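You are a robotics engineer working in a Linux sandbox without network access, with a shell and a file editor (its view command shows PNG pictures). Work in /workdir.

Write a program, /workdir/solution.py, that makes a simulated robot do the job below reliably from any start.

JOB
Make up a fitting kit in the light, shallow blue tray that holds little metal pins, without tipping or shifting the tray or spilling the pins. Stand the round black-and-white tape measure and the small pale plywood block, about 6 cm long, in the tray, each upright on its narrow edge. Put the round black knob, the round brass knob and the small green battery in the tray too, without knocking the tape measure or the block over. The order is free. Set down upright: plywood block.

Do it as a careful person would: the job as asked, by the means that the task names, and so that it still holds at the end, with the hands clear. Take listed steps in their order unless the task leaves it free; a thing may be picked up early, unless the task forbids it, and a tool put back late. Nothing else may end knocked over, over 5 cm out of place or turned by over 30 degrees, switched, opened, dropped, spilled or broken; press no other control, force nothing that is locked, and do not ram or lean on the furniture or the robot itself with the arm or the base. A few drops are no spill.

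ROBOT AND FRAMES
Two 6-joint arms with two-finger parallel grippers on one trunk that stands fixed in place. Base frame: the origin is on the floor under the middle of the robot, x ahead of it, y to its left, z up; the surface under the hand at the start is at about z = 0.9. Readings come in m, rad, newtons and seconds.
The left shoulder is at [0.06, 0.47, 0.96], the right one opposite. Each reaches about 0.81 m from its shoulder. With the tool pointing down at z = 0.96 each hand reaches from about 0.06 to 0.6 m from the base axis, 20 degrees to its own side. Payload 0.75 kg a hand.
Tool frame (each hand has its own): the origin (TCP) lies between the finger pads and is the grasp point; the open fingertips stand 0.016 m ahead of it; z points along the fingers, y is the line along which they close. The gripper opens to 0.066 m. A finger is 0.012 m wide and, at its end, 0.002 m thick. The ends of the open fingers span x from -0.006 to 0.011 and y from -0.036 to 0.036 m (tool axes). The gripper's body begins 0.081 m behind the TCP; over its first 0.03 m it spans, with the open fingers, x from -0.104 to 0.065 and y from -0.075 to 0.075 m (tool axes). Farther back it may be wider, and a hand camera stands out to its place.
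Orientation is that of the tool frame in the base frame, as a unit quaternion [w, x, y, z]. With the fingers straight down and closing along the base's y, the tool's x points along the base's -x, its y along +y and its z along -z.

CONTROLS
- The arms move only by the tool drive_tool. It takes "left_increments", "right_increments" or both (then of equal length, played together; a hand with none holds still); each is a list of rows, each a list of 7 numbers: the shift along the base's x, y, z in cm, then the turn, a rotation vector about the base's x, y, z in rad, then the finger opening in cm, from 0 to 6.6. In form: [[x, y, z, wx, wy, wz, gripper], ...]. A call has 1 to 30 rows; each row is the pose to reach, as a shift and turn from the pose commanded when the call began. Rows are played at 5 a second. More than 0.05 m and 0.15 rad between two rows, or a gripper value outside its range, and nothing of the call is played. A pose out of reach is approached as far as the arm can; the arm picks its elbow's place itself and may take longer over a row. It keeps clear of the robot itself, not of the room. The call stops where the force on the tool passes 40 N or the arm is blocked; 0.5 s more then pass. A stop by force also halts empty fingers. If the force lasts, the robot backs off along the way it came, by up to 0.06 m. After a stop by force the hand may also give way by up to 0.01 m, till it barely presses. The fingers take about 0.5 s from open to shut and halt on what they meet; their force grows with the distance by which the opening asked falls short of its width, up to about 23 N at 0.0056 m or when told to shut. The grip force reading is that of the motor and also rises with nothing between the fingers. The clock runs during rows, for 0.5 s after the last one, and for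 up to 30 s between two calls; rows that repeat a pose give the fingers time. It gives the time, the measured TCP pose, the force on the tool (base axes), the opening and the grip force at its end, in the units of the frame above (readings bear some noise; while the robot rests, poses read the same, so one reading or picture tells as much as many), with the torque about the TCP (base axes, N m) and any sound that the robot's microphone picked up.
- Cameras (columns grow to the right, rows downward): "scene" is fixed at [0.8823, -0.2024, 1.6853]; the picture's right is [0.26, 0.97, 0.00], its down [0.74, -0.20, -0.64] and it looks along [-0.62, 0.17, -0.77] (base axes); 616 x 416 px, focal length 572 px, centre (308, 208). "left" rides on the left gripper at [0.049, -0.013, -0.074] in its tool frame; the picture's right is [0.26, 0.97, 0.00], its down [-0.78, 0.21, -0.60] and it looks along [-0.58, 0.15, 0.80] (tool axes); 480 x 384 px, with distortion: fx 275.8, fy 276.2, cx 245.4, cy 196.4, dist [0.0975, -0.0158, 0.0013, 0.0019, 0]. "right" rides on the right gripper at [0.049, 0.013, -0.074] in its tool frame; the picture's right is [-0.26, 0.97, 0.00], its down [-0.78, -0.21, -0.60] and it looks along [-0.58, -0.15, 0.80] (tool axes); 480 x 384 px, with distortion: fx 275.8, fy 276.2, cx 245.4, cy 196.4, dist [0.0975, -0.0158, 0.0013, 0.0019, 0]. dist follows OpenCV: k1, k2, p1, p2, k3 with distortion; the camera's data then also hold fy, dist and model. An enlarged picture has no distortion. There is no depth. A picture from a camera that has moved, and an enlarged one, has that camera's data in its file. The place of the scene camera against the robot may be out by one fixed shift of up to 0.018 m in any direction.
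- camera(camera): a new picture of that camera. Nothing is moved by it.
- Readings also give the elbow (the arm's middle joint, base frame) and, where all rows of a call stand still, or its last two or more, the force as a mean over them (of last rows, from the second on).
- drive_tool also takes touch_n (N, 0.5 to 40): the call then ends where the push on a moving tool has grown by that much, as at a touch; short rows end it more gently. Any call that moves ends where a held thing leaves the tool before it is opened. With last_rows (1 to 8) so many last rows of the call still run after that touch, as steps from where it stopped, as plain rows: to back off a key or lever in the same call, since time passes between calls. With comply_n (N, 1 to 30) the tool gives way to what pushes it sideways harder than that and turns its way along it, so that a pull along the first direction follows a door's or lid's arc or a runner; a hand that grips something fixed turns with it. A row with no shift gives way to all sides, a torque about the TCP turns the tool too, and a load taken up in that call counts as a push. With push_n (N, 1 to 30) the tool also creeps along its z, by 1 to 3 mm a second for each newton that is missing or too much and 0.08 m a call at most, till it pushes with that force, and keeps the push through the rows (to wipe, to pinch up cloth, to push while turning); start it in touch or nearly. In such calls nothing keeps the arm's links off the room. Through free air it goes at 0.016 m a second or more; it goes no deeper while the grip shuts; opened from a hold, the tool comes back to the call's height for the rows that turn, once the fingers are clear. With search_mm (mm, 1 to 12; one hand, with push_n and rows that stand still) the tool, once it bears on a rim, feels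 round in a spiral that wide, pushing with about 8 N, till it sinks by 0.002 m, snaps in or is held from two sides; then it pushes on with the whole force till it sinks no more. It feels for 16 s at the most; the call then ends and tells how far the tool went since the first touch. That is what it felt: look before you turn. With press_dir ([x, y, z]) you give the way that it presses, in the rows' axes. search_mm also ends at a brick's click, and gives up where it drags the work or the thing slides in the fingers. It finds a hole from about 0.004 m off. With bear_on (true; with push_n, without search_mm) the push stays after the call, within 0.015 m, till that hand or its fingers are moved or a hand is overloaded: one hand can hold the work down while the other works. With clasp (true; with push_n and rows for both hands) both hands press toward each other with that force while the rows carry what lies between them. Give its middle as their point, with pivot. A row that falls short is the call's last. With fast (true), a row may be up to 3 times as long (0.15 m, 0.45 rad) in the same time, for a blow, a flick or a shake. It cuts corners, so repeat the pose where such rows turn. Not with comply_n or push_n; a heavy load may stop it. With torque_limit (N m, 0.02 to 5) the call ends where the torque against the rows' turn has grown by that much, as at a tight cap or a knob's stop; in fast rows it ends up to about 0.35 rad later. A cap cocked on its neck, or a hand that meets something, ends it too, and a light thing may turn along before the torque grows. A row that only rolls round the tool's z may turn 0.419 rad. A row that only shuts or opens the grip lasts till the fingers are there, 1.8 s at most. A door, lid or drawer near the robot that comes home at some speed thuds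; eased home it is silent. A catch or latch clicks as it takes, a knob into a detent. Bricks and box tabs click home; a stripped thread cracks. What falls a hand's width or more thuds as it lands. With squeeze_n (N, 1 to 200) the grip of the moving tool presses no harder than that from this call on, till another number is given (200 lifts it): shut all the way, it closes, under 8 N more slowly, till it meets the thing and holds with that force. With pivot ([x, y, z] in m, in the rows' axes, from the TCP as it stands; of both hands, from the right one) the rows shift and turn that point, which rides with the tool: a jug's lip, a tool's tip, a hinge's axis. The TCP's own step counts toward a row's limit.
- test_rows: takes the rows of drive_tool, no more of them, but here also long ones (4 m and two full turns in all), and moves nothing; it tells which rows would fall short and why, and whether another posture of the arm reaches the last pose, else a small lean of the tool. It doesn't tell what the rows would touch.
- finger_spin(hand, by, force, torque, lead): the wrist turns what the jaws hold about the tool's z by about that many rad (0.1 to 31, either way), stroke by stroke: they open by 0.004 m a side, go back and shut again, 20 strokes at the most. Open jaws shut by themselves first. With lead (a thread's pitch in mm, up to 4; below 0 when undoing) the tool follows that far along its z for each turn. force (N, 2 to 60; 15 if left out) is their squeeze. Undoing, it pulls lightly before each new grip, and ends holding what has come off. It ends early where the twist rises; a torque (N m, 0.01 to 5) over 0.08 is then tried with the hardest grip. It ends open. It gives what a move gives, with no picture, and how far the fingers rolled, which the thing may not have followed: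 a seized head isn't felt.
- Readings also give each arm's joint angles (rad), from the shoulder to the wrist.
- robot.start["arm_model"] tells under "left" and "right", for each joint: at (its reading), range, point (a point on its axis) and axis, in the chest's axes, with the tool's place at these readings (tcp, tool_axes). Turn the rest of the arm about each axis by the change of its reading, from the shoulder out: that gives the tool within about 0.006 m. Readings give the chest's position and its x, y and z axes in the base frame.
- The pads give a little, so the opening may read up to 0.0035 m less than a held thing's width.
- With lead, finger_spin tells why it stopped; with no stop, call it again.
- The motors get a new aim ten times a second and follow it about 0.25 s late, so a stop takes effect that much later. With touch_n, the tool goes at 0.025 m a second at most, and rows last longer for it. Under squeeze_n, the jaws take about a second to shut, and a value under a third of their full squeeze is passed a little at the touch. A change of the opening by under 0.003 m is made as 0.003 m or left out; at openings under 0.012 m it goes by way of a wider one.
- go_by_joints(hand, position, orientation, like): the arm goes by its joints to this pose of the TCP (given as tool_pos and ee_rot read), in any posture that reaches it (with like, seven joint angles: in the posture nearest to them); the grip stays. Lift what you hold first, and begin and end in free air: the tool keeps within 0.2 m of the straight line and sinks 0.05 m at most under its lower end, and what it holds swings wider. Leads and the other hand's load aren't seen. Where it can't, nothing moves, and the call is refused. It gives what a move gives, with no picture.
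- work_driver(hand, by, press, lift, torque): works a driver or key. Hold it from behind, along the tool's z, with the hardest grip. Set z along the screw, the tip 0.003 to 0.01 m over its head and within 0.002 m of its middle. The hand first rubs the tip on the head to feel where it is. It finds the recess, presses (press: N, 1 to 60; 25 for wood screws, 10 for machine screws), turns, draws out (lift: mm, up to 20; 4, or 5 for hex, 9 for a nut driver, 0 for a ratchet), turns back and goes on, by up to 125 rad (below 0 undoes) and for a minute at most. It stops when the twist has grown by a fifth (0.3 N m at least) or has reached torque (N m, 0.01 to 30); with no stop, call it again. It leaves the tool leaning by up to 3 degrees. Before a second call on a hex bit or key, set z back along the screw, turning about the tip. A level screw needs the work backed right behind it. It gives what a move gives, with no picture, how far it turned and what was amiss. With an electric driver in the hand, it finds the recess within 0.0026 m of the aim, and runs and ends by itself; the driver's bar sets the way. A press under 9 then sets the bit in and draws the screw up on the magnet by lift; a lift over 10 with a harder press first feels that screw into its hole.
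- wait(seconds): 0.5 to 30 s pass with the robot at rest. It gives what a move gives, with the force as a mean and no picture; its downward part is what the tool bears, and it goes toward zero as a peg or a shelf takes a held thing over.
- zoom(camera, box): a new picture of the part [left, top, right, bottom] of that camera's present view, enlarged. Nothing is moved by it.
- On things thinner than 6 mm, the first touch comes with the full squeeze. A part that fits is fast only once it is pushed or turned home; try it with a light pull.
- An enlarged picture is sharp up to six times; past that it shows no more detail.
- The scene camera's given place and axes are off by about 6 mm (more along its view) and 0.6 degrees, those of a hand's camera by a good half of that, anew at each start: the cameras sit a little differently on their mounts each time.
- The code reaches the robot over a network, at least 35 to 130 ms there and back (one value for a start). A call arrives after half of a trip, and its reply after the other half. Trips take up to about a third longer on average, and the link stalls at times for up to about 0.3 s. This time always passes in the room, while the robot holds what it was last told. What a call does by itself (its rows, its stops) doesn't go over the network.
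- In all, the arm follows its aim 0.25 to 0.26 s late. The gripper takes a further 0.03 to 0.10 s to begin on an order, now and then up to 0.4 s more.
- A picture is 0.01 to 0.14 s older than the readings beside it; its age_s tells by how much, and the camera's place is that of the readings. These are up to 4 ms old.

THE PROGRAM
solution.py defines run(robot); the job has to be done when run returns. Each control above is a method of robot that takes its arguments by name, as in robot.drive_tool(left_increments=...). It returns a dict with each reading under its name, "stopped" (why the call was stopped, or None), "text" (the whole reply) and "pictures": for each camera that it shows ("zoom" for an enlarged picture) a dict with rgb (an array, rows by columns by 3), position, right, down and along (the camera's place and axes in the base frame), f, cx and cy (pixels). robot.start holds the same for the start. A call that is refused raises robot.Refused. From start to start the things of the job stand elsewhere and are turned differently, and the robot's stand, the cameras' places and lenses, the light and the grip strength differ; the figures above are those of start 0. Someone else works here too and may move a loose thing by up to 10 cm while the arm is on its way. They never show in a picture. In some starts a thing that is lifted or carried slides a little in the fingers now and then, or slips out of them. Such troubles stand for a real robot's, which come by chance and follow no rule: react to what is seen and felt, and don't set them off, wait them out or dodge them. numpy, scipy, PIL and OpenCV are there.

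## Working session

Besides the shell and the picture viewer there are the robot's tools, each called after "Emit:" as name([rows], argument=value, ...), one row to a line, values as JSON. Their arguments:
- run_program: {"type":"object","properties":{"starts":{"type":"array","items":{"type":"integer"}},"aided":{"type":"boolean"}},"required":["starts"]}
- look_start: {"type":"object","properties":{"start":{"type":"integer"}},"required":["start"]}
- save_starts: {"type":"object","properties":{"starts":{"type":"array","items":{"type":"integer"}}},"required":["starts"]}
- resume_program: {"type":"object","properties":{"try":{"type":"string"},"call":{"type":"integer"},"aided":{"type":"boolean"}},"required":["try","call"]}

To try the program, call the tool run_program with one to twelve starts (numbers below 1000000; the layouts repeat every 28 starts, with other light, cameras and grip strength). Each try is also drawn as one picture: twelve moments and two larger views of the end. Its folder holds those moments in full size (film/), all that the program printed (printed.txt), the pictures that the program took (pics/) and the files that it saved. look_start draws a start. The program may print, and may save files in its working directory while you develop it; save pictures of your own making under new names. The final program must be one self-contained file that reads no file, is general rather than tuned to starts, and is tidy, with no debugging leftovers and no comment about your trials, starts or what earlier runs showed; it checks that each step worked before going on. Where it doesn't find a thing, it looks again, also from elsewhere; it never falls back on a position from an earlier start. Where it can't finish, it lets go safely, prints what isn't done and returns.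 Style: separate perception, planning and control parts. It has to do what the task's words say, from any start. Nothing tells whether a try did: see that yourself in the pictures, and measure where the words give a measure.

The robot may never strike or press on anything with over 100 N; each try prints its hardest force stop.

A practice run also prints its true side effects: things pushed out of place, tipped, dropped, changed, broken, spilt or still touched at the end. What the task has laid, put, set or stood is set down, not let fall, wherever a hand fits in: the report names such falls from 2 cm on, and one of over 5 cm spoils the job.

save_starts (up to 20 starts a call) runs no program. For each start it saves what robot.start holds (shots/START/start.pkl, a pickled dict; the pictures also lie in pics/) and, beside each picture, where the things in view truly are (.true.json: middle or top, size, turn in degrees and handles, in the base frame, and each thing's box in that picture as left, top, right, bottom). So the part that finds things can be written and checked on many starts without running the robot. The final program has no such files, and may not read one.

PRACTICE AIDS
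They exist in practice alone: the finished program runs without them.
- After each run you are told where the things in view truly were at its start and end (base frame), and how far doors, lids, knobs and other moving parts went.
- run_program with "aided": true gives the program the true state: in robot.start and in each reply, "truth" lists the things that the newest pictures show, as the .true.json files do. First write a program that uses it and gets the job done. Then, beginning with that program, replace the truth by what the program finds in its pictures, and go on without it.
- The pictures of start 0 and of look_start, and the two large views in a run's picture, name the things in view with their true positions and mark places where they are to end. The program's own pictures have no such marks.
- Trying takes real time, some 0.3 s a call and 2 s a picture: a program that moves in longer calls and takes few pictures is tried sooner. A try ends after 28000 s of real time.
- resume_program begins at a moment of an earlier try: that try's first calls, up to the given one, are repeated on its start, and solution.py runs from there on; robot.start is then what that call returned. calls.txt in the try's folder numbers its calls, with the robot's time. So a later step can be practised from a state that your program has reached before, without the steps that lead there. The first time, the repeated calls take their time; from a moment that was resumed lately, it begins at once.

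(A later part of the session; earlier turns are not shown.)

Emit:
run_program(starts=[122,123,144,209,210,211,212,213,214,215,216,217], aided=true)

```text
start 122: the program ran to its end; ended at 487 s after 362 calls; force stops 0; side effects: none; picture: runs/014_start122/film.png
truly, at the start (base frame, m): tape measure middle [0.443, -0.215, 0.933], turned 37.0 degrees; hardware tray top [0.429, 0.011, 0.903], turned 167.0 degrees; plywood sample middle [0.442, 0.174, 0.925], turned 118.0 degrees; fresh battery middle [0.327, 0.282, 0.908], turned -117.0 degrees; hardware tray middle [0.429, 0.011, 0.917], turned 169.0 degrees; black knob middle [0.325, -0.239, 0.916], turned 125.0 degrees; cabinet knob middle [0.445, -0.431, 0.916], turned -169.0 degrees; shelf pin middle [0.377, 0.067, 0.906], turned -165.0 degrees; shelf pin middle [0.371, 0.04, 0.906], turned 168.0 degrees; shelf pin middle [0.411, 0.059, 0.906], turned -175.0 degrees; shelf pin middle [0.404, 0.032, 0.906], turned -168.0 degrees; shelf pin middle [0.444, 0.052, 0.906], turned -177.0 degrees; shelf pin middle [0.438, 0.024, 0.906], turned -167.0 degrees; shelf pin middle [0.478, 0.044, 0.906], turned 162.0 degrees; shelf pin middle [0.472, 0.016, 0.906], turned 141.0 degrees; shelf pin middle [0.465, -0.011, 0.906], turned 164.0 degrees
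truly, at the end (base frame, m): tape measure middle [0.379, -0.001, 0.937], turned -3.0 degrees; hardware tray top [0.429, 0.011, 0.903], turned 167.0 degrees; plywood sample middle [0.455, -0.03, 0.929], turned 63.0 degrees; fresh battery middle [0.44, 0.027, 0.917], turned 84.0 degrees; hardware tray middle [0.429, 0.011, 0.917], turned 169.0 degrees; black knob middle [0.494, 0.028, 0.92], turned -163.0 degrees; cabinet knob middle [0.388, 0.054, 0.92], turned -49.0 degrees; face frame rail middle [0.46, -0.725, 0.909], turned -90.0 degrees; face frame rail middle [0.46, -0.8, 0.909], turned -90.0 degrees; wood screw middle [0.597, -0.51, 0.927], slid to 0.0 (shut 0.0, open 0.014); wood screw middle [0.595, -0.39, 0.927], slid to 0.0 (shut 0.0, open 0.014); drawer side middle [0.595, -0.39, 0.913], turned 91.0 degrees
truly, parts that move: wood screw slides from 0 (shut) to 14 (open) mm: 0 at the start, 0 to 0 on the way, 0 at the end
Setback: the black knob is no longer where it was.
The kit is complete.
real 1028 cpu 120

start 123: the program ran to its end; ended at 498 s after 361 calls; force stops 0; side effects: none; picture: runs/014_start123/film.png
truly, at the start (base frame, m): tape measure middle [0.517, -0.113, 0.933], turned 91.0 degrees; hardware tray top [0.39, 0.01, 0.903], turned -91.0 degrees; plywood sample middle [0.397, 0.204, 0.925], turned 98.0 degrees; fresh battery middle [0.498, 0.366, 0.908], turned -123.0 degrees; hardware tray middle [0.39, 0.01, 0.917], turned -89.0 degrees; black knob middle [0.277, -0.115, 0.916], turned -32.0 degrees; cabinet knob middle [0.403, -0.372, 0.916], turned -153.0 degrees; shelf pin middle [0.349, 0.086, 0.906], turned -114.0 degrees; shelf pin middle [0.377, 0.085, 0.906], turned -92.0 degrees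; shelf pin middle [0.346, -0.052, 0.906], turned -63.0 degrees; shelf pin middle [0.374, -0.053, 0.906], turned -90.0 degrees; shelf pin middle [0.348, 0.051, 0.906], turned -96.0 degrees; shelf pin middle [0.405, 0.084, 0.906], turned -93.0 degrees; shelf pin middle [0.376, 0.051, 0.906], turned -117.0 degrees; shelf pin middle [0.346, -0.018, 0.906], turned -73.0 degrees; shelf pin middle [0.374, -0.018, 0.906], turned -66.0 degrees
truly, at the end (base frame, m): tape measure middle [0.414, -0.039, 0.937], turned 92.0 degrees; hardware tray top [0.39, 0.01, 0.903], turned -91.0 degrees; plywood sample middle [0.423, 0.066, 0.929], turned -179.0 degrees; fresh battery middle [0.37, 0.058, 0.917], turned -168.0 degrees; hardware tray middle [0.39, 0.01, 0.917], turned -89.0 degrees; black knob middle [0.395, 0.02, 0.92], turned -36.0 degrees; cabinet knob middle [0.361, -0.039, 0.92], turned -173.0 degrees; face frame rail middle [0.46, -0.675, 0.909], turned -90.0 degrees; face frame rail middle [0.46, -0.75, 0.909], turned -90.0 degrees; wood screw middle [0.597, -0.46, 0.927], slid to 0.0 (shut 0.0, open 0.014); wood screw middle [0.595, -0.34, 0.927], slid to 0.0 (shut 0.0, open 0.014)
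truly, parts that move: wood screw slides from 0 (shut) to 14 (open) mm: 0 at the start, 0 to 0 on the way, 0 at the end
Setback: the tape measure slipped out of the fingers.
The kit is complete.
real 1046 cpu 113

start 144: the program ran to its end; ended at 644 s after 454 calls; force stops 0; side effects: none; picture: runs/014_start144/film.png
truly, at the start (base frame, m): tape measure middle [0.405, -0.233, 0.933], turned 134.0 degrees; hardware tray top [0.562, 0.093, 0.903], turned 98.0 degrees; plywood sample middle [0.436, 0.289, 0.925], turned 18.0 degrees; fresh battery middle [0.383, 0.422, 0.908], turned 154.0 degrees; hardware tray middle [0.562, 0.093, 0.917], turned 100.0 degrees; black knob middle [0.402, -0.158, 0.916], turned 179.0 degrees; cabinet knob middle [0.525, -0.084, 0.916], turned 56.0 degrees; shelf pin middle [0.568, 0.158, 0.906], turned 100.0 degrees; shelf pin middle [0.573, 0.124, 0.906], turned 124.0 degrees; shelf pin middle [0.555, 0.051, 0.906], turned 95.0 degrees; shelf pin middle [0.578, 0.089, 0.906], turned 124.0 degrees; shelf pin middle [0.596, 0.162, 0.906], turned 126.0 degrees; shelf pin middle [0.559, 0.017, 0.906], turned 96.0 degrees; wood screw middle [0.593, -0.17, 0.927], slid to 0.0 (shut 0.0, open 0.014); shelf pin middle [0.601, 0.127, 0.906], turned 116.0 degrees; shelf pin middle [0.582, 0.055, 0.906], turned 72.0 degrees
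truly, at the end (base frame, m): tape measure middle [0.533, 0.132, 0.937], turned -88.0 degrees; hardware tray top [0.563, 0.092, 0.903], turned 98.0 degrees; plywood sample middle [0.538, 0.053, 0.929], turned 5.0 degrees; fresh battery middle [0.587, 0.089, 0.917], turned 163.0 degrees; hardware tray middle [0.563, 0.092, 0.917], turned 100.0 degrees; black knob middle [0.598, 0.043, 0.92], turned -176.0 degrees; cabinet knob middle [0.587, 0.148, 0.92], turned -148.0 degrees; face frame rail middle [0.46, -0.625, 0.909], turned -90.0 degrees; face frame rail middle [0.46, -0.7, 0.909], turned -90.0 degrees; small drawer front middle [0.4, 0.79, 0.909], turned 180.0 degrees; bored cabinet door middle [0.64, 0.4, 0.909], turned -90.0 degrees
truly, parts that move: wood screw slides from 0 (shut) to 14 (open) mm: 0 at the start, 0 to 0 on the way, 0 at the end
Setback: the tape measure slipped out of the fingers.
The kit is complete.
real 1119 cpu 107

start 209: the program ran to its end; ended at 566 s after 364 calls; force stops 0; side effects: none; picture: runs/014_start209/film.png
truly, at the start (base frame, m): tape measure middle [0.524, -0.152, 0.933], turned 20.0 degrees; hardware tray top [0.515, -0.002, 0.903], turned -160.0 degrees; plywood sample middle [0.392, 0.221, 0.925], turned -76.0 degrees; fresh battery middle [0.326, 0.335, 0.908], turned -88.0 degrees; hardware tray middle [0.515, -0.002, 0.917], turned -158.0 degrees; black knob middle [0.307, -0.059, 0.916], turned 86.0 degrees; cabinet knob middle [0.406, -0.327, 0.916], turned -112.0 degrees; shelf pin middle [0.441, 0.017, 0.906], turned -132.0 degrees; shelf pin middle [0.45, -0.009, 0.906], turned -158.0 degrees; shelf pin middle [0.473, 0.029, 0.906], turned -142.0 degrees; shelf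 pin middle [0.483, 0.003, 0.906], turned -134.0 degrees; shelf pin middle [0.506, 0.041, 0.906], turned -144.0 degrees; shelf pin middle [0.515, 0.014, 0.906], turned -134.0 degrees; shelf pin middle [0.538, 0.052, 0.906], turned -165.0 degrees; shelf pin middle [0.548, 0.026, 0.906], turned 174.0 degrees; shelf pin middle [0.571, 0.064, 0.906], turned 178.0 degrees
truly, at the end (base frame, m): tape measure middle [0.481, -0.046, 0.937], turned 22.0 degrees; hardware tray top [0.516, -0.003, 0.903], turned -160.0 degrees; plywood sample middle [0.556, -0.027, 0.929], turned -61.0 degrees; fresh battery middle [0.462, 0.002, 0.917], turned 112.0 degrees; hardware tray middle [0.516, -0.003, 0.917], turned -158.0 degrees; black knob middle [0.556, 0.042, 0.92], turned 106.0 degrees; cabinet knob middle [0.533, 0.003, 0.92], turned -72.0 degrees; face frame rail middle [0.46, -0.725, 0.909], turned -90.0 degrees; face frame rail middle [0.46, -0.8, 0.909], turned -90.0 degrees; wood screw middle [0.597, -0.51, 0.927], slid to 0.0 (shut 0.0, open 0.014); wood screw middle [0.595, -0.39, 0.927], slid to 0.0 (shut 0.0, open 0.014); drawer side middle [0.595, -0.39, 0.913], turned 91.0 degrees
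truly, parts that move: wood screw slides from 0 (shut) to 14 (open) mm: 0 at the start, 0 to 0 on the way, 0 at the end
Setback: the black knob is no longer where it was.
The kit is complete.
real 1131 cpu 116

start 210: the program ran to its end; ended at 559 s after 404 calls; force stops 0; side effects: none; picture: runs/014_start210/film.png
truly, at the start (base frame, m): tape measure middle [0.331, -0.272, 0.933], turned 39.0 degrees; hardware tray top [0.393, -0.119, 0.903], turned 168.0 degrees; plywood sample middle [0.478, 0.187, 0.925], turned -151.0 degrees; fresh battery middle [0.347, 0.194, 0.908], turned -59.0 degrees; hardware tray middle [0.393, -0.119, 0.917], turned 170.0 degrees; black knob middle [0.406, -0.328, 0.916], turned 158.0 degrees; cabinet knob middle [0.445, -0.407, 0.916], turned -149.0 degrees; shelf pin middle [0.334, -0.091, 0.906], turned 170.0 degrees; shelf pin middle [0.34, -0.064, 0.906], turned -164.0 degrees; shelf pin middle [0.368, -0.098, 0.906], turned -166.0 degrees; shelf pin middle [0.402, -0.105, 0.906], turned -166.0 degrees; shelf pin middle [0.374, -0.071, 0.906], turned -173.0 degrees; shelf pin middle [0.43, -0.14, 0.906], turned 165.0 degrees; shelf pin middle [0.407, -0.078, 0.906], turned -176.0 degrees; shelf pin middle [0.435, -0.112, 0.906], turned 143.0 degrees; shelf pin middle [0.464, -0.147, 0.906], turned 166.0 degrees
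truly, at the end (base frame, m): tape measure middle [0.338, -0.137, 0.937], turned -10.0 degrees; hardware tray top [0.393, -0.119, 0.903], turned 168.0 degrees; plywood sample middle [0.42, -0.168, 0.929], turned 81.0 degrees; fresh battery middle [0.348, -0.088, 0.917], turned 81.0 degrees; hardware tray middle [0.393, -0.119, 0.917], turned 170.0 degrees; black knob middle [0.402, -0.131, 0.917], turned 13.0 degrees; cabinet knob middle [0.453, -0.104, 0.92], turned -121.0 degrees; face frame rail middle [0.46, -0.725, 0.909], turned -90.0 degrees; face frame rail middle [0.46, -0.8, 0.909], turned -90.0 degrees; wood screw middle [0.597, -0.51, 0.927], slid to 0.0 (shut 0.0, open 0.014); wood screw middle [0.595, -0.39, 0.927], slid to 0.0 (shut 0.0, open 0.014); drawer side middle [0.595, -0.39, 0.913], turned 91.0 degrees
truly, parts that move: wood screw slides from 0 (shut) to 14 (open) mm: 0 at the start, 0 to 0 on the way, 0 at the end
Setback: the black knob is no longer where it was.
The kit is complete.
real 1119 cpu 140

start 211: the program ran to its end; ended at 579 s after 393 calls; force stops 0; side effects: none; picture: runs/014_start211/film.png
truly, at the start (base frame, m): tape measure middle [0.454, -0.268, 0.933], turned -20.0 degrees; hardware tray top [0.476, -0.084, 0.903], turned -173.0 degrees; plywood sample middle [0.59, 0.172, 0.925], turned 112.0 degrees; fresh battery middle [0.567, 0.371, 0.908], turned -92.0 degrees; hardware tray middle [0.476, -0.084, 0.917], turned -171.0 degrees; black knob middle [0.452, -0.336, 0.916], turned -84.0 degrees; cabinet knob middle [0.582, -0.364, 0.916], turned -162.0 degrees; shelf pin middle [0.408, -0.049, 0.906], turned -145.0 degrees; shelf pin middle [0.411, -0.077, 0.906],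 turned -171.0 degrees; shelf pin middle [0.442, -0.045, 0.906], turned -154.0 degrees; shelf pin middle [0.446, -0.073, 0.906], turned -147.0 degrees; shelf pin middle [0.476, -0.041, 0.906], turned -157.0 degrees; shelf pin middle [0.48, -0.068, 0.906], turned -147.0 degrees; shelf pin middle [0.51, -0.036, 0.906], turned -177.0 degrees; shelf pin middle [0.518, -0.092, 0.906], turned -176.0 degrees; shelf pin middle [0.514, -0.064, 0.906], turned 162.0 degrees
truly, at the end (base frame, m): tape measure middle [0.435, -0.119, 0.937], turned -171.0 degrees; plywood sample middle [0.539, -0.107, 0.929], turned -84.0 degrees; fresh battery middle [0.426, -0.072, 0.917], turned -81.0 degrees; hardware tray middle [0.477, -0.084, 0.917], turned -171.0 degrees; black knob middle [0.491, -0.085, 0.92], turned 167.0 degrees; cabinet knob middle [0.529, -0.05, 0.92], turned 135.0 degrees; small drawer front middle [0.5, 0.69, 0.909], turned 180.0 degrees; face frame rail middle [0.56, -0.725, 0.909], turned -90.0 degrees; face frame rail middle [0.56, -0.8, 0.909], turned -90.0 degrees; wood screw middle [0.697, -0.51, 0.927], slid to 0.0 (shut 0.0, open 0.014)
truly, parts that move: wood screw slides from 0 (shut) to 14 (open) mm: 0 at the start, 0 to 0 on the way, 0 at the end; digital caliper jaw slides from 0 (shut) to 130 (open) mm: 28 at the start, 28 to 28 on the way, 28 at the end
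The kit is complete.
real 1081 cpu 101

start 212: the program ran to its end; ended at 474 s after 346 calls; force stops 0; side effects: none; picture: runs/014_start212/film.png
truly, at the start (base frame, m): tape measure middle [0.583, -0.267, 0.933], turned 91.0 degrees; hardware tray top [0.52, 0.048, 0.903], turned -108.0 degrees; plywood sample middle [0.544, 0.238, 0.925], turned -27.0 degrees; fresh battery middle [0.567, 0.355, 0.908], turned -125.0 degrees; hardware tray middle [0.52, 0.048, 0.917], turned -106.0 degrees; black knob middle [0.519, -0.232, 0.916], turned 89.0 degrees; cabinet knob middle [0.416, -0.237, 0.916], turned -113.0 degrees; shelf pin middle [0.47, 0.034, 0.906], turned -90.0 degrees; shelf pin middle [0.481, 0.067, 0.906], turned -92.0 degrees; shelf pin middle [0.459, 0.001, 0.906], turned -80.0 degrees; shelf pin middle [0.492, 0.1, 0.906], turned -113.0 degrees; shelf pin middle [0.503, 0.132, 0.906], turned -131.0 degrees; shelf pin middle [0.497, 0.025, 0.906], turned -83.0 degrees; shelf pin middle [0.508, 0.058, 0.906], turned -82.0 degrees; shelf pin middle [0.486, -0.007, 0.906], turned -107.0 degrees; shelf pin middle [0.518, 0.091, 0.906], turned -134.0 degrees
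truly, at the end (base frame, m): tape measure middle [0.529, -0.008, 0.937], turned 74.0 degrees; hardware tray top [0.52, 0.048, 0.903], turned -108.0 degrees; plywood sample middle [0.57, 0.068, 0.929], turned -17.0 degrees; fresh battery middle [0.516, 0.108, 0.916], turned 163.0 degrees; hardware tray middle [0.52, 0.048, 0.917], turned -106.0 degrees; black knob middle [0.529, 0.052, 0.92], turned 173.0 degrees; cabinet knob middle [0.477, 0.015, 0.917], turned -78.0 degrees; face frame rail middle [0.56, -0.675, 0.909], turned -90.0 degrees; face frame rail middle [0.56, -0.75, 0.909], turned -90.0 degrees
truly, parts that move: wood screw slides from 0 (shut) to 14 (open) mm: 0 at the start, 0 to 0 on the way, 0 at the end
The kit is complete.
real 977 cpu 96

start 213: the program ran to its end; ended at 493 s after 341 calls; force stops 0; side effects: none; picture: runs/014_start213/film.png
truly, at the start (base frame, m): tape measure middle [0.367, -0.152, 0.933], turned -82.0 degrees; hardware tray top [0.407, 0.104, 0.903], turned 173.0 degrees; plywood sample middle [0.457, 0.233, 0.925], turned -107.0 degrees; fresh battery middle [0.497, 0.424, 0.908], turned -162.0 degrees; hardware tray middle [0.407, 0.104, 0.917], turned 175.0 degrees; black knob middle [0.364, -0.232, 0.916], turned 33.0 degrees; cabinet knob middle [0.524, -0.338, 0.916], turned -141.0 degrees; shelf pin middle [0.35, 0.155, 0.906], turned -159.0 degrees; shelf pin middle [0.346, 0.127, 0.906], turned 174.0 degrees; shelf pin middle [0.384, 0.15, 0.906], turned -169.0 degrees; shelf pin middle [0.38, 0.123, 0.906], turned -162.0 degrees; shelf pin middle [0.418, 0.146, 0.906], turned -171.0 degrees; shelf pin middle [0.415, 0.118, 0.906], turned -161.0 degrees; shelf pin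 middle [0.452, 0.142, 0.906], turned 168.0 degrees; shelf pin middle [0.449, 0.114, 0.906], turned 147.0 degrees; shelf pin middle [0.487, 0.137, 0.906], turned 150.0 degrees
truly, at the end (base frame, m): tape measure middle [0.354, 0.082, 0.937], turned -25.0 degrees; plywood sample middle [0.434, 0.067, 0.929], turned -102.0 degrees; fresh battery middle [0.456, 0.114, 0.917], turned 122.0 degrees; hardware tray middle [0.407, 0.104, 0.917], turned 175.0 degrees; black knob middle [0.363, 0.144, 0.92], turned 42.0 degrees; cabinet knob middle [0.393, 0.11, 0.92], turned -101.0 degrees; small drawer front middle [0.45, 0.74, 0.909], turned 180.0 degrees; face frame rail middle [0.51, -0.675, 0.909], turned -90.0 degrees; face frame rail middle [0.51, -0.75, 0.909], turned -90.0 degrees; wood screw middle [0.647, -0.46, 0.927], slid to 0.0 (shut 0.0, open 0.014); oak block middle [0.67, 0.74, 0.932], turned -180.0 degrees
truly, parts that move: wood screw slides from 0 (shut) to 14 (open) mm: 0 at the start, 0 to 0 on the way, 0 at the end
The kit is complete.
real 1007 cpu 101

start 214: the program ran to its end; ended at 463 s after 335 calls; force stops 0; side effects: none; picture: runs/014_start214/film.png
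truly, at the start (base frame, m): tape measure middle [0.436, -0.166, 0.933], turned -118.0 degrees; hardware tray top [0.466, 0.0, 0.903], turned 9.0 degrees; plywood sample middle [0.516, 0.144, 0.925], turned 28.0 degrees; fresh battery middle [0.405, 0.259, 0.908], turned -7.0 degrees; hardware tray middle [0.466, 0.0, 0.917], turned 11.0 degrees; black knob middle [0.311, -0.228, 0.916], turned -74.0 degrees; cabinet knob middle [0.371, -0.336, 0.916], turned 143.0 degrees; shelf pin middle [0.399, -0.054, 0.906], turned -13.0 degrees; shelf pin middle [0.394, -0.026, 0.906], turned 8.0 degrees; shelf pin middle [0.433, -0.049, 0.906], turned 4.0 degrees; shelf pin middle [0.39, 0.001, 0.906], turned 7.0 degrees; shelf pin middle [0.429, -0.021, 0.906], turned -17.0 degrees; shelf pin middle [0.424, 0.007, 0.906], turned 6.0 degrees; shelf pin middle [0.467, -0.043, 0.906], turned 25.0 degrees; shelf pin middle [0.463, -0.016, 0.906], turned 35.0 degrees; shelf pin middle [0.501, -0.038, 0.906], turned 27.0 degrees
truly, at the end (base frame, m): tape measure middle [0.477, 0.03, 0.937], turned -162.0 degrees; hardware tray top [0.467, 0.002, 0.903], turned 9.0 degrees; plywood sample middle [0.526, 0.035, 0.929], turned 17.0 degrees; fresh battery middle [0.513, -0.015, 0.917], turned -37.0 degrees; hardware tray middle [0.467, 0.002, 0.917], turned 11.0 degrees; black knob middle [0.408, 0.027, 0.92], turned -35.0 degrees; cabinet knob middle [0.418, -0.032, 0.92], turned -129.0 degrees; face frame rail middle [0.46, -0.675, 0.909], turned -90.0 degrees; face frame rail middle [0.46, -0.75, 0.909], turned -90.0 degrees; wood screw middle [0.597, -0.46, 0.927], slid to 0.0 (shut 0.0, open 0.014); drawer side middle [0.595, -0.34, 0.913], turned 91.0 degrees
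truly, parts that move: wood screw slides from 0 (shut) to 14 (open) mm: 0 at the start, 0 to 0 on the way, 0 at the end
The kit is complete.
real 976 cpu 97

start 215: the program ran to its end; ended at 620 s after 449 calls; force stops 0; side effects: none; picture: runs/014_start215/film.png
truly, at the start (base frame, m): tape measure middle [0.468, -0.356, 0.933], turned 100.0 degrees; hardware tray top [0.541, -0.034, 0.903], turned -20.0 degrees; plywood sample middle [0.531, 0.121, 0.925], turned -168.0 degrees; fresh battery middle [0.519, 0.357, 0.908], turned 19.0 degrees; hardware tray middle [0.541, -0.034, 0.917], turned -18.0 degrees; black knob middle [0.412, -0.271, 0.916], turned 158.0 degrees; cabinet knob middle [0.447, -0.188, 0.916], turned -56.0 degrees; shelf pin middle [0.456, -0.049, 0.906], turned -43.0 degrees; shelf pin middle [0.488, -0.06, 0.906], turned -25.0 degrees; shelf pin middle [0.466, -0.022, 0.906], turned -21.0 degrees; shelf pin middle [0.498, -0.034, 0.906], turned -46.0 degrees; shelf pin middle [0.475, 0.004, 0.906], turned -22.0 degrees; shelf pin middle [0.521, -0.072, 0.906], turned -4.0 degrees; shelf pin middle [0.53, -0.046, 0.906], turned 6.0 degrees; shelf pin middle [0.508, -0.008, 0.906], turned -23.0 degrees; shelf pin middle [0.553, -0.084, 0.906], turned -2.0 degrees
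truly, at the end (base frame, m): tape measure middle [0.505, 0.018, 0.937], turned -17.0 degrees; hardware tray top [0.541, -0.034, 0.903], turned -20.0 degrees; plywood sample middle [0.552, -0.008, 0.929], turned 161.0 degrees; fresh battery middle [0.502, -0.023, 0.915], turned -22.0 degrees; hardware tray middle [0.541, -0.034, 0.917], turned -18.0 degrees; black knob middle [0.592, -0.021, 0.92], turned -28.0 degrees; cabinet knob middle [0.541, -0.063, 0.92], turned -33.0 degrees; face frame rail middle [0.51, -0.725, 0.909], turned -90.0 degrees; face frame rail middle [0.51, -0.8, 0.909], turned -90.0 degrees; wood screw middle [0.647, -0.51, 0.927], slid to 0.0 (shut 0.0, open 0.014)
truly, parts that move: wood screw slides from 0 (shut) to 14 (open) mm: 0 at the start, 0 to 0 on the way, 0 at the end
The kit is complete.
real 1216 cpu 122

start 216: the program ran to its end; ended at 505 s after 357 calls; force stops 0; side effects: none; picture: runs/014_start216/film.png
truly, at the start (base frame, m): tape measure middle [0.515, -0.068, 0.933], turned -166.0 degrees; hardware tray top [0.411, 0.109, 0.903], turned 15.0 degrees; plywood sample middle [0.413, 0.288, 0.925], turned -118.0 degrees; fresh battery middle [0.517, 0.404, 0.908], turned -128.0 degrees; hardware tray middle [0.411, 0.109, 0.917], turned 17.0 degrees; black knob middle [0.338, -0.106, 0.916], turned 164.0 degrees; cabinet knob middle [0.499, -0.279, 0.916], turned 76.0 degrees; shelf pin middle [0.335, 0.102, 0.906], turned 13.0 degrees; shelf pin middle [0.369, 0.111, 0.906], turned 12.0 degrees; shelf pin middle [0.343, 0.075, 0.906], turned 15.0 degrees; shelf pin middle [0.376, 0.084, 0.906], turned -10.0 degrees; shelf pin middle [0.409, 0.093, 0.906], turned 41.0 degrees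; shelf pin middle [0.35, 0.048, 0.906], turned -7.0 degrees; shelf pin middle [0.384, 0.057, 0.906], turned 11.0 degrees; shelf pin middle [0.443, 0.102, 0.906], turned 41.0 degrees; shelf pin middle [0.476, 0.111, 0.906], turned 17.0 degrees
truly, at the end (base frame, m): tape measure middle [0.446, 0.143, 0.937], turned -139.0 degrees; hardware tray top [0.413, 0.108, 0.903], turned 15.0 degrees; plywood sample middle [0.353, 0.126, 0.929], turned -73.0 degrees; fresh battery middle [0.372, 0.07, 0.917], turned 126.0 degrees; hardware tray middle [0.413, 0.108, 0.917], turned 17.0 degrees; black knob middle [0.465, 0.096, 0.92], turned 129.0 degrees; cabinet knob middle [0.396, 0.109, 0.92], turned 61.0 degrees; face frame rail middle [0.51, -0.625, 0.909], turned -90.0 degrees; face frame rail middle [0.51, -0.7, 0.909], turned -90.0 degrees; small drawer front middle [0.45, 0.79, 0.909], turned 180.0 degrees
truly, parts that move: wood screw slides from 0 (shut) to 14 (open) mm: 0 at the start, 0 to 0 on the way, 0 at the end
Setback: the brass knob is no longer where it was.
The kit is complete.
real 1035 cpu 108

start 217: the program ran to its end; ended at 691 s after 492 calls; force stops 0; side effects: none; picture: runs/014_start217/film.png
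truly, at the start (base frame, m): tape measure middle [0.362, -0.095, 0.933], turned -134.0 degrees; hardware tray top [0.52, 0.059, 0.903], turned 178.0 degrees; plywood sample middle [0.47, 0.313, 0.925], turned 56.0 degrees; fresh battery middle [0.328, 0.293, 0.908], turned -70.0 degrees; hardware tray middle [0.52, 0.059, 0.917], turned 180.0 degrees; black knob middle [0.289, -0.105, 0.916], turned -81.0 degrees; cabinet knob middle [0.311, -0.182, 0.916], turned 30.0 degrees; shelf pin middle [0.459, 0.105, 0.906], turned -154.0 degrees; shelf pin middle [0.457, 0.077, 0.906], turned 179.0 degrees; shelf pin middle [0.493, 0.103, 0.906], turned -164.0 degrees; shelf pin middle [0.492, 0.075, 0.906], turned -157.0 degrees; shelf pin middle [0.528, 0.102, 0.906], turned -167.0 degrees; shelf pin middle [0.526, 0.074, 0.906], turned -157.0 degrees; shelf pin middle [0.562, 0.1, 0.906], turned 173.0 degrees; shelf pin middle [0.56, 0.044, 0.906], turned 175.0 degrees; shelf pin middle [0.561, 0.072, 0.906], turned 152.0 degrees
truly, at the end (base frame, m): tape measure middle [0.472, 0.029, 0.937], turned -15.0 degrees; hardware tray top [0.522, 0.058, 0.903], turned 178.0 degrees; plywood sample middle [0.549, 0.022, 0.929], turned 74.0 degrees; fresh battery middle [0.564, 0.061, 0.916], turned -3.0 degrees; hardware tray middle [0.522, 0.058, 0.917], turned 180.0 degrees; black knob middle [0.504, 0.063, 0.92], turned -40.0 degrees; cabinet knob middle [0.472, 0.089, 0.92], turned -37.0 degrees; face frame rail middle [0.46, -0.625, 0.909], turned -90.0 degrees; face frame rail middle [0.46, -0.7, 0.909], turned -90.0 degrees; small drawer front middle [0.4, 0.79, 0.909], turned 180.0 degrees; bored cabinet door middle [0.64, 0.4, 0.909], turned -90.0 degrees
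truly, parts that move: wood screw slides from 0 (shut) to 14 (open) mm: 0 at the start, 0 to 0 on the way, 0 at the end
The kit is complete.
real 1268 cpu 130
```

```bash
cd /workdir/work; cp -r ../src src_v5; python summ.py '014_*' | cut -c1-260; sed -n 1,60p ana.py
```

```text
014_start122 
   #63 blk r40 c[1.4,1.3,1.1,1.3,0.8] #72:BLK[-26,-80,0,0,0] -blks74 -blkr74 #74:search(blk,False,0) -blks82 #87:search(blk,False,0) -blkr89 #89:search(blk,False,0) -blkr92 #95:search(blk,True,0) 
   #100 blk r40 c[1.4,1.3,1.0,1.5,0.7] w29.5 drop[0 0 0]t1>1 
   #152 bat l20 c[1.3,1.1,1.5,0.7] w24.8 drop[-1 1 1]t0>0 
   #207 brs r30 c[1.1,1.5,0.7] w29.2 drop[0 0 0]t0>0 
   #259 ply l45 c[1.5,0.8] w16.9 drop[1 0 1]t2>2 #297:PLY[1,0,-2,0,-2] 
   #310 tape r30 c[0.7] w31.7 drop[0 0 0]t2>2
014_start123 
   #65 bat l5 c[0.8,0.8,0.5,0.8,2.3] w25.1 drop[0 0 0]t1>1 
   #117 brs r10 c[0.9,0.5,0.8,2.8] w28.9 drop[1 0 0]t0>0 
   #170 blk l30 c[0.5,0.9,2.5] w28.9 drop[0 0 0]t1>1 
   #223 tape r35 c[0.9,2.4] w31.5 #240:STOP( the held thing left the tool;) drop[0 0 0]t1>1 
   #255 tape r40 c[1.0,2.4] w31.5 drop[0 0 0]t1>1 
   #306 ply l5 c[2.4] w16.7 drop[0 0 0]t0>0
014_start144 
   #44 bat l30 c[1.3,3.3,2.2,4.8,3.7] w24.8 drop[0 0 1]t1>1 
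   #98 blk l45 c[4.1,2.0,5.2,3.7] w30.7 -brsl131 drop[0 0 1]t1>1 
   #154 ply l45 c[1.9,5.4,3.7] w16.8 drop[0 0 0]t2>2 #194:PLY[-1,1,-1,0,-2] 
   #208 brs r30 STOPOVER c[5.2,3.7] #225:BRS[0,0,1,0,2] w29.0 drop[0 0 0]t1>2 #247:BRS[0,0,0,0,-2] 
   #260 brs l30 c[2.2,3.7] #276:BRS[2,0,0,0,1] w28.4 #300:BAT[2,-1,-1,0,-1] drop[0 0 0]t1>1 
   #318 tape r5 STOPOVER c[3.7] w31.7 drop[0 0 0]t1>1 
   #371 tape l35 c[0.5] w31.7 #388:STOP(the held thing left the tool; ) drop[0 0 0]t1>1 
   #402 tape l35 c[0.5] w31.7 drop[0 0 0]t2>2
014_start209 
   #59 blk l30 c[2.9,1.5,1.5,3.9,0.9] #69:BLK[-7,-67,0,0,0] -blks71 -blkl71 #71:search(blk,False,0) -blks80 #82:search(blk,True,0) 
   #85 blk l30 c[2.8,1.5,1.3,4.0,0.8] w28.8 drop[0 0 0]t0>0 
   #145 bat l20 c[1.5,1.1,4.0,0.8] w24.8 drop[0 0 0]t1>1 
   #199 brs r40 c[1.1,4.1,1.0] w30.4 drop[0 0 0]t1>1 
   #255 ply l45 c[4.1,1.0] w58.8 drop[-1 1 0]t0>0 
   #311 tape r30 c[0.9] w31.6 drop[0 0 0]t1>1
014_start210 
   #62 brs r20 c[0.8,0.6,3.8,4.2,0.4] w28.9 drop[0 0 0]t0>0 
   #116 blk r5 c[0.6,3.8,4.1,0.4] #125:BLK[-70,-32,-3,0,70] -blkr127 #127:search(blk,False,0) -blks135 #137:search(blk,True,1) 
   #140 blk r0 c[0.9,1.8,7.1,0.9] w30.5 drop[ 1 -1 0]t70>70 
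   #192 bat l25 c[1.8,7.1,0.9] w24.8 drop[ 0 -1 -1]t1>1 
   #248 ply l5 STOPOVER c[7.2,1.0] w16.7 drop[1 0 0]t1>1 
   #299 ply r15 c[4.2,1.0] w58.9 drop[0 0 0]t0>0 
   #350 tape r0 c[1.0] w31.6 drop[0 0 0]t1>1
014_start211 
   #64 brs r30 c[1.9,2.4,5.5,1.0,1.1] w28.6 drop[0 0 0]t1>1 
   #123 bat l30 c[2.5,5.4,0.9,1.0] w25.0 drop[ 1 -1 1]t0>0 
   #177 ply l40 STOPOVER c[5.3,1.1,1.4] w17.0 drop[0 0 0]t1>1 
   #229 ply r45 c[1.9,0.9,1.4] w17.0 drop[0 0 0]t1>1 
   #281 blk r25 c[0.9,1.4] w28.5 drop[0 0 0]t4>4 #322:BLK[2,0,-1,0,-4] 
   #338 tape r5 c[1.7] w31.7 drop[0 0 0]t0>0
014_start212 
   #64 bat l25 c[1.1,2.3,5.4,3.6,1.9] -bats76 #85:BAT[4,1,1,-1,1] w25.0 drop[0 1 0]t3>3 #108:BAT[1,3,0,-2,17] 
   #122 blk r45 c[1.7,5.5,3.7,2.3] w30.6 drop[0 0 0]t1>1 
   #177 brs r40 c[5.4,3.9,2.1] w30.4 #208:slide[-10,2,7]t1 drop[0 0 0]t0>0 #218:BRS[-4,-1,0,0,13] #219:BRS[-13,-5,-8,0,57] -brss228 #230:search(brs,True,1) 
   #234 ply l40 c[3.7,1.9] w59.0 drop[0 0 0]t0>0 
   #292 tape r50 c[1.9] w31.7 drop[0 1 0]t1>1
014_start213 
   #61 blk r40 c[3.0,0.7,1.9,1.1,3.3] w30.6 drop[0 0 0]t0>0 
   #117 bat l5 c[0.7,1.9,1.0,3.1] w24.9 drop[0 0 0]t0>0 
   #172 brs r35 c[1.8,1.0,3.2] w29.6 drop[0 0 1]t1>1 
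   #232 ply l15 c[1.1,2.9] w16.7 drop[0 0 0]t0>0 
   #284 tape l50 c[2.6] w31.5 drop[0 0 0]t1>1
014_start214 
   #63 bat l35 c[1.4,1.5,1.1,1.2,2.0] w25.0 drop[0 0 0]t0>0 #102:BAT[2,0,-2,0,11] 
   #116 ply l45 c[1.6,1.1,1.2,1.8] w16.9 -tapel143 drop[0 0 0]t0>0 
   #169 blk r35 c[0.9,1.1,1.9] w29.1 drop[0 0 0]t1>1 
   #226 brs r20 c[1.0,2.0] w29.1 #267:BAT[1,2,0,-1,-1] #267:TRAY[1,2,0,0,0] drop[ 0 -1 0]t1>1 
   #283 tape r45 c[2.1] w31.7 drop[0 0 0]t1>1
014_start215 
   #63 blk r35 c[0.6,2.3,2.7,3.1,3.0] #79:search(blk,True,0) w28.9 drop[0 0 1]t0>0 
   #122 brs r25 c[2.4,3.3,3.1,2.9] w28.7 drop[0 0 0]t0>0 #165:BLK[55,1,-1,0,180] -blks176 #178:search(blk,True,2) 
   #181 bat l35 c[2.0,7.1,11.0] w25.0 drop[1 0 2]t0>0 #222:BAT[2,3,-4,0,14] 
   #238 ply l30 STOPOVER c[7.3,10.8] w16.8 drop[0 0 0]t0>0 
   #289 ply r45 c[4.1,11.8] w16.9 drop[0 0 1]t1>1 
   #342 tape r5 STOPOVER c[12.2] w31.6 drop[0 0 0]t0>0 
   #395 tape l55 c[8.8] -trayl398 -brsl402 w31.6 drop[0 0 0]t0>1
014_start216 
   #60 blk l30 c[2.2,0.9,2.0,2.1,1.8] w28.2 drop[0 0 0]t1>1 
   #117 bat l0 c[0.9,2.1,2.0,1.9] w24.8 drop[0 1 1]t1>1 
   #169 tape r55 c[2.0,2.2,2.0] w31.6 #208:TRAY[2,-1,0,0,0] drop[0 0 0]t1>1 
   #225 brs r40 c[1.9,2.0] #234:BRS[7,64,0,0,0] -brsr236 #236:search(brs,False,0) -brss243 #245:search(brs,True,0) 
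   #249 brs r40 c[1.9,1.9] w30.3 drop[0 1 0]t0>0 
   #305 ply l5 c[2.3] w16.7 drop[0 0 0]t0>0
014_start217 #72:search(blk,False,None) #80:search(blk,False,None) #88:search(blk,False,None) #95:search(blk,True,0) 
   #105 bat l35 c[1.5,1.4,2.0,4.5,4.9] w24.9 drop[0 0 0]t0>0 #145:BAT[0,-4,-1,-1,18] 
   #159 blk l30 c[1.4,2.2,4.7,4.7] w28.4 drop[0 0 0]t1>1 
   #213 ply l40 c[2.5,4.5,5.2] w16.7 drop[ 0 -1 0]t0>0 
   #271 brs r20 STOPOVER c[4.4,5.1] w28.2 drop[0 0 0]t0>0 
   #325 brs l15 c[1.3,5.8] w28.2 #366:BAT[2,-1,0,-1,-1] drop[0 0 0]t1>0 
   #382 tape r20 STOPOVER c[4.9] w31.7 drop[0 0 0]t0>0 
   #438 tape l35 c[2.0] w31.7 #476:TRAY[2,-1,0,0,0] drop[0 0 0]t0>0
from lib import *
run=sys.argv[1]; lo=float(sys.argv[2]) if len(sys.argv)>2 else 0; hi=float(sys.argv[3]) if len(sys.argv)>3 else 1e9
show=set((sys.argv[4] if len(sys.argv)>4 else 'truth,transfer,release,open,track,search,load').split(','))
L=loadq(run); T={}; t=0; n=0; TT={}
SN={'tray':'tray','tape measure':'tape','black knob':'blk','brass knob':'brs','plywood block':'ply','battery':'bat'}
for name,k,o in L:
    if name!='note':
        n+=1; t=o.get('time_s',t)
    on=lo<=n-1<=hi
    for x in o.get('truth',[]):
        if x['name'] in NAMES and 'centre' in x:
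            nm=NAMES[x['name']]; v=np.array([*np.array(x['centre'])*1000,x.get('yaw',0),x.get('tilt',0)])
            if nm in T and np.abs(v-T[nm]).max()>0.9 and on and 'truth' in show: print(f'#{n-1} TRUE {nm}',v,'d',v-T[nm])
            if nm not in T or np.abs(v-T[nm]).max()>0.9: T[nm]=v
            TT[nm]=tpose(x)
    if name=='drive_tool' and on and 'drive' in show:
        h='left' if 'left_increments' in k else 'right'
        print(f'#{n-1} drive',h,len(k[h+'_increments']),np.array(o[h+'_tool_pos'])*1000,np.array(o[h+'_wrist_force']),o[h+'_width'],o['stopped'])
    if name in('camera','zoom') and on and 'pic' in show: print(f'#{n-1}',name,k)
    if name=='note' and on and k['tag'] in show:
        g=k['tag']
        if g=='transfer': print(f'#{n-1} TRANSFER',k['name'],k['hand'],'into' if k['into'] else 'STOPOVER','src',k['source'][:3,3]*1000,'tgt',k['target'][:3,3]*1000,round(yaw_of(k['target'])/DEG),'lean',round(np.arccos(-k['grip'][2,2])/DEG))
        elif g in('release','load'):
            P=k['tool']@k['load']; print(f'#{n-1}',g,k['name'],P[:3,3]*1000,'mid',transform(P,SH[k['name']].middle[None])[0]*1000,'tilt',round(tilt_of(P)/DEG,1),'w',round(k['width']*1000,1), 'slide',twist_between(l0,k['load'])*[1e3,1e3,1e3,57,57,57] if g=='load' else '')
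        elif g=='load0': l0=k['load']
        elif g=='open': print(f'#{n-1} open',k['hand'],round(k['to']*1000,1),round(k['width']*1000,1))
        elif g=='move': print(f'#{n-1} move',k['hand'],k['speed'],k['pose'][:3,3]*1000,'err',k['err']*[1e3,1e3,1e3,57,57,57])
        elif g=='track': print(f'#{n-1} track',k['hand'],'moved',k['moved'],' '.join(f"{SN[a]}{'' if c else '?'}{s or ''}{(P[:3,3]-TT[a][:3,3])*1000}" for a,(s,P,c) in k['est'].items() if a in TT))
        elif g=='search': print(f'#{n-1} search',k['name'],k['ok'],k['est'] and (k['est'][0],k['est'][1][:3,3]*1000))
        elif g=='confirm': print(f'#{n-1} confirm',k['name'],k['cam'],k['ok'])
    if name=='note' and k['tag']=='load0': l0=k['load']
if 'time' in show:
    import collections; R=collections.defaultdict(list)
    for name,k,o in L:
        if '_real' in k: R[name].append(k['_real'])
    print({a:(len(b),round(sum(b))) for a,b in R.items()})
```

```bash
cd /workdir/work; python ana.py ../runs/014_start215 100 180 truth,transfer,release,open,track,load,move,pic | cut -c1-220
```

```text
#100 TRUE black knob [ 536.  -23.  964. -152.    0.] d [-1.  1. -3.  0.  0.]
#100 move right 0.04 [538.2 -20.5 971.2] err [ 0.4 -0.2 -2.1 -0.   0.  -0. ]
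#101 TRUE black knob [ 535.  -23.  935. -152.    0.] d [ -1.   0. -29.   0.   0.]
#101 move right 0.05 [537.1 -20.5 942.6] err [-0.7 -0.2  3.   0.1 -0.1  0.3]
#102 zoom {'camera': 'scene', 'box': [217, 229, 329, 305], '_real': 0.6235756874084473}
#103 camera {'camera': 'right', '_real': 0.5362808704376221}
#103 load black knob [538.4 -19.2 917.5] mid [538.4 -19.2 933.5] tilt 0.1 w 28.9 slide [ 0.2  0.  -0.4 -0.  -0.   0.1]
#104 TRUE black knob [ 536.  -22.  928. -152.    0.] d [ 1.  1. -7.  0.  0.]
#104 move right 0.04 [537.9 -19.5 935.9] err [-0.1  0.5  2.5  0.1 -0.1 -0.1]
#105 TRUE black knob [ 535.  -23.  921. -152.    0.] d [-1. -1. -7.  0.  0.]
#105 move right 0.02 [537.4 -19.9 927.9] err [-0.6  0.1  1.  -0.  -0.1  0.1]
#106 TRUE black knob [ 537.  -22.  920. -152.    0.] d [ 2.  1. -1.  0.  0.]
#106 move right 0.02 [538.4 -18.8 927.8] err [ 0.4  1.2  3.9  0.4 -0.4 -0. ]
#106 release black knob [539.8 -17.4 902.7] mid [539.7 -17.5 918.7] tilt 0.6 w 28.9 slide 
#107 TRUE black knob [ 537.  -22.  921. -152.    0.] d [0. 0. 1. 0. 0.]
#108 TRUE black knob [ 537.  -22.  920. -152.    0.] d [ 0.  0. -1.  0.  0.]
#108 open right 40.9 40.8
#109 move right 0.05 [540.3 -18.4 949.7] err [ 1.6  0.2 -3.9 -0.1 -0.1 -0.2]
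#110 move right 0.05 [ 540.8  -18.5 1009.6] err [ 0.5 -0.2 -0.7 -0.1  0.1 -0.2]
#112 move right 0.16 [ 300.6 -599.5 1118.9] err [ 0.6  0.4 -1.2  0.2  0.1 -0.1]
#113 open right 66.0 65.8
#114 zoom {'camera': 'scene', 'box': [131, 188, 396, 367], '_real': 0.5131747722625732}
#115 zoom {'camera': 'scene', 'box': [104, 139, 221, 218], '_real': 0.5252282619476318}
#116 zoom {'camera': 'scene', 'box': [278, 264, 405, 350], '_real': 0.4901726245880127}
#117 zoom {'camera': 'scene', 'box': [412, 331, 524, 407], '_real': 0.46291565895080566}
#118 zoom {'camera': 'scene', 'box': [175, 166, 287, 242], '_real': 0.46982789039611816}
#119 zoom {'camera': 'scene', 'box': [217, 233, 329, 309], '_real': 0.47184252738952637}
#119 track None moved [] tray[3.6 4.1 0. ] tape[ 4.3  3.9 -0. ] ply[ 3.7  5.4 -0. ] bat[ 4.   6.6 -0. ] brs[ 4.2  4.4 -0.1] blk[ 4.2  5.1 -1. ]
#120 zoom {'camera': 'scene', 'box': [154, 123, 481, 344], '_real': 0.8661477565765381}
#121 zoom {'camera': 'scene', 'box': [249, 168, 616, 416], '_real': 0.6900975704193115}
#122 zoom {'camera': 'scene', 'box': [72, 84, 358, 277], '_real': 0.6860873699188232}
#122 TRANSFER brass knob right into src [ 451.2 -183.6  899.9] tgt [544.2 -59.5 903.3] 66 lean 25
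#123 move right 0.16 [ 437.1 -196.2 1009.9] err [-0.1  0.9 -0.4 -0.1 -0.2  0.3]
#124 camera {'camera': 'right', '_real': 0.6119680404663086}
#125 zoom {'camera': 'scene', 'box': [131, 188, 396, 367], '_real': 0.42163944244384766}
#126 zoom {'camera': 'scene', 'box': [104, 139, 221, 218], '_real': 0.586726188659668}
#127 zoom {'camera': 'scene', 'box': [278, 264, 405, 350], '_real': 0.4388613700866699}
#128 zoom {'camera': 'scene', 'box': [411, 331, 523, 407], '_real': 0.42260241508483887}
#129 zoom {'camera': 'scene', 'box': [175, 166, 287, 242], '_real': 0.49150824546813965}
#130 zoom {'camera': 'scene', 'box': [217, 234, 329, 310], '_real': 0.5510613918304443}
#130 track right moved [] tray[3.7 4.  0.5] tape[ 4.   3.3 -0. ] ply[ 3.4  5.1 -0. ] bat[ 3.7  6.1 -0. ] brs[ 3.7  3.7 -0.3] blk[ 4.   4.8 -0.9]
#131 move right 0.05 [ 436.7 -196.5  965.4] err [ 0.   1.2 -0.3 -0.1  0.1  0.2]
#132 camera {'camera': 'right', '_real': 0.5173008441925049}
#133 zoom {'camera': 'scene', 'box': [175, 166, 287, 242], '_real': 0.5546321868896484}
#134 open right 46.0 45.8
#135 move right 0.04 [ 439.5 -195.6  957.9] err [ 0.1 -0.3  0.5 -0.2  0.1 -0.1]
#136 move right 0.05 [ 448.4 -186.6  933.9] err [ 0.7  0.6  1.  -0.1 -0.3 -0. ]
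#137 move right 0.02 [ 450.7 -184.5  923.3] err [ 0.2  0.2 -1.3  0.1  0.1 -0. ]
#138 open right 0 28.7
#139 TRUE brass knob [ 447. -187.  967.  -56.    0.] d [ 0.  1. 51.  0.  0.]
#139 move right 0.05 [ 451.1 -183.8  975.4] err [ 0.3  0.6  1.1  0.1 -0.1  0.3]
#140 zoom {'camera': 'scene', 'box': [172, 151, 284, 227], '_real': 0.6199753284454346}
#141 camera {'camera': 'right', '_real': 0.6120505332946777}
#141 load brass knob [ 450.8 -183.9  950.5] mid [ 450.8 -184.   966.5] tilt 0.3 w 28.7 slide [ 0.4  0.1  0.2  0.  -0.  -0. ]
#142 TRUE brass knob [ 447. -188.  974.  -55.    0.] d [ 0. -1.  7.  1.  0.]
#142 move right 0.05 [ 450.6 -184.8  981.3] err [-0.5 -0.9 -0.7 -0.3  0.   0.1]
#143 TRUE brass knob [542. -63. 979. -33.   1.] d [ 95. 125.   5.  22.   1.]
#144 TRUE brass knob [541. -63. 976. -33.   0.] d [-1.  0. -3.  0. -1.]
#144 move right 0.12 [542.9 -59.6 983.3] err [-1.5 -0.5  1.3 -0.1  0.   0.1]
#145 zoom {'camera': 'scene', 'box': [195, 210, 307, 286], '_real': 0.5034294128417969}
#146 TRUE brass knob [541. -63. 977. -33.   0.] d [0. 0. 1. 0. 0.]
#146 camera {'camera': 'right', '_real': 0.5617094039916992}
#146 load brass knob [543.1 -59.6 957.8] mid [543.1 -59.6 973.8] tilt 0.2 w 28.7 slide [-0.2 -0.3  0.7  0.2 -0.  -0.1]
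#147 camera {'camera': 'right', '_real': 1.381659746170044}
#148 zoom {'camera': 'scene', 'box': [131, 189, 397, 368], '_real': 0.5097794532775879}
#149 zoom {'camera': 'scene', 'box': [104, 139, 221, 218], '_real': 0.6115713119506836}
#150 zoom {'camera': 'scene', 'box': [278, 264, 405, 350], '_real': 0.5569286346435547}
#151 zoom {'camera': 'scene', 'box': [411, 331, 523, 407], '_real': 0.6524748802185059}
#152 zoom {'camera': 'scene', 'box': [217, 234, 329, 310], '_real': 0.5583095550537109}
#152 track right moved [] tray[3.8 4.1 0.5] tape[ 4.5  3.2 -0. ] ply[ 3.5  5.2 -0. ] bat[ 3.6  6.2 -0. ] blk[ 3.2  4.2 -3. ]
#153 TRUE brass knob [541. -64. 967. -33.   0.] d [  0.  -1. -10.   0.   0.]
#153 move right 0.04 [543.9 -61.  973.6] err [-0.2 -1.6 -1.8 -0.1  0.2  0.1]
#154 TRUE brass knob [542. -64. 969. -34.   1.] d [ 1.  0.  2. -1.  1.]
#154 move right 0.04 [544.7 -60.3 976.7] err [ 0.6 -0.8  1.2 -0.1 -0.3 -0.1]
#155 TRUE brass knob [542. -62. 933. -34.   1.] d [  0.   2. -36.   0.   0.]
#155 move right 0.05 [545.4 -58.9 939.7] err [ 1.3  0.6 -0.   0.2 -0.1 -0.4]
#156 zoom {'camera': 'scene', 'box': [197, 223, 309, 299], '_real': 0.7883458137512207}
#157 camera {'camera': 'right', '_real': 0.6588032245635986}
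#157 load brass knob [545.6 -58.6 914.4] mid [545.6 -58.6 930.4] tilt 0.4 w 28.6 slide [-0.2  0.1 -0.1 -0.  -0.1  0. ]
#158 TRUE brass knob [540. -63. 922. -33.   0.] d [ -2.  -1. -11.   1.  -1.]
#158 move right 0.04 [543.4 -59.6 929.6] err [-0.7 -0.  -4.  -0.   0.1  0.1]
#159 TRUE brass knob [540. -63. 924. -33.   0.] d [0. 0. 2. 0. 0.]
#159 move right 0.04 [543.2 -59.6 932. ] err [-0.9  0.1 -1.6 -0.   0.2  0.2]
#160 TRUE brass knob [540. -63. 920. -33.   0.] d [ 0.  0. -4.  0.  0.]
#160 move right 0.02 [543.8 -59.4 927.8] err [-0.3  0.3  0.7  0.1  0.   0.1]
#161 TRUE black knob [ 538.  -21.  920. -152.    0.] d [1. 1. 0. 0. 0.]
#161 TRUE brass knob [541. -63. 920. -33.   0.] d [1. 0. 0. 0. 0.]
#161 move right 0.02 [543.9 -59.5 927.7] err [-0.2  0.1  3.6  0.  -0.1  0.1]
#161 release brass knob [544.1 -59.3 902.4] mid [544.  -59.3 918.4] tilt 0.3 w 28.6 slide 
#163 open right 40.7 40.6
#164 move right 0.05 [543.7 -59.1 952.8] err [ 0.6  0.3  0.2 -0.  -0.1  0.2]
#165 TRUE black knob [592. -21. 920. -28. 180.] d [ 54.   0.   0. 124. 180.]
#166 move right 0.05 [ 544.1  -59.1 1001. ] err [ 0.4  0.  -9.3 -0.6  0.8 -0.2]
#169 move right 0.16 [ 300.9 -599.1 1118.7] err [ 0.9  0.8 -1.4  0.2  0.2 -0.2]
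#170 open right 66.0 65.7
#171 zoom {'camera': 'scene', 'box': [131, 189, 396, 368], '_real': 0.47561168670654297}
#172 zoom {'camera': 'scene', 'box': [104, 139, 221, 218], '_real': 0.5402295589447021}
#173 zoom {'camera': 'scene', 'box': [278, 264, 405, 350], '_real': 0.47402477264404297}
#174 zoom {'camera': 'scene', 'box': [411, 331, 523, 407], '_real': 0.45861363410949707}
#175 zoom {'camera': 'scene', 'box': [198, 225, 310, 301], '_real': 0.5178329944610596}
#176 zoom {'camera': 'scene', 'box': [217, 234, 329, 310], '_real': 0.739877462387085}
#177 zoom {'camera': 'scene', 'box': [113, 177, 426, 389], '_real': 0.5189480781555176}
#178 zoom {'camera': 'scene', 'box': [201, 256, 313, 332], '_real': 1.3359203338623047}
#178 track None moved ['black knob'] tray[ 3.8  4.1 -0. ] tape[ 4.3  3.2 -0. ] ply[ 3.4  5.1 -0. ] bat[ 3.5  6.2 -0. ] brs[ 3.8  4.  -0.9] blk2[ 4.1  3.7 -0.9]
#179 zoom {'camera': 'scene', 'box': [154, 123, 481, 344], '_real': 0.5123791694641113}
#180 zoom {'camera': 'scene', 'box': [249, 168, 616, 416], '_real': 0.7859210968017578}
```

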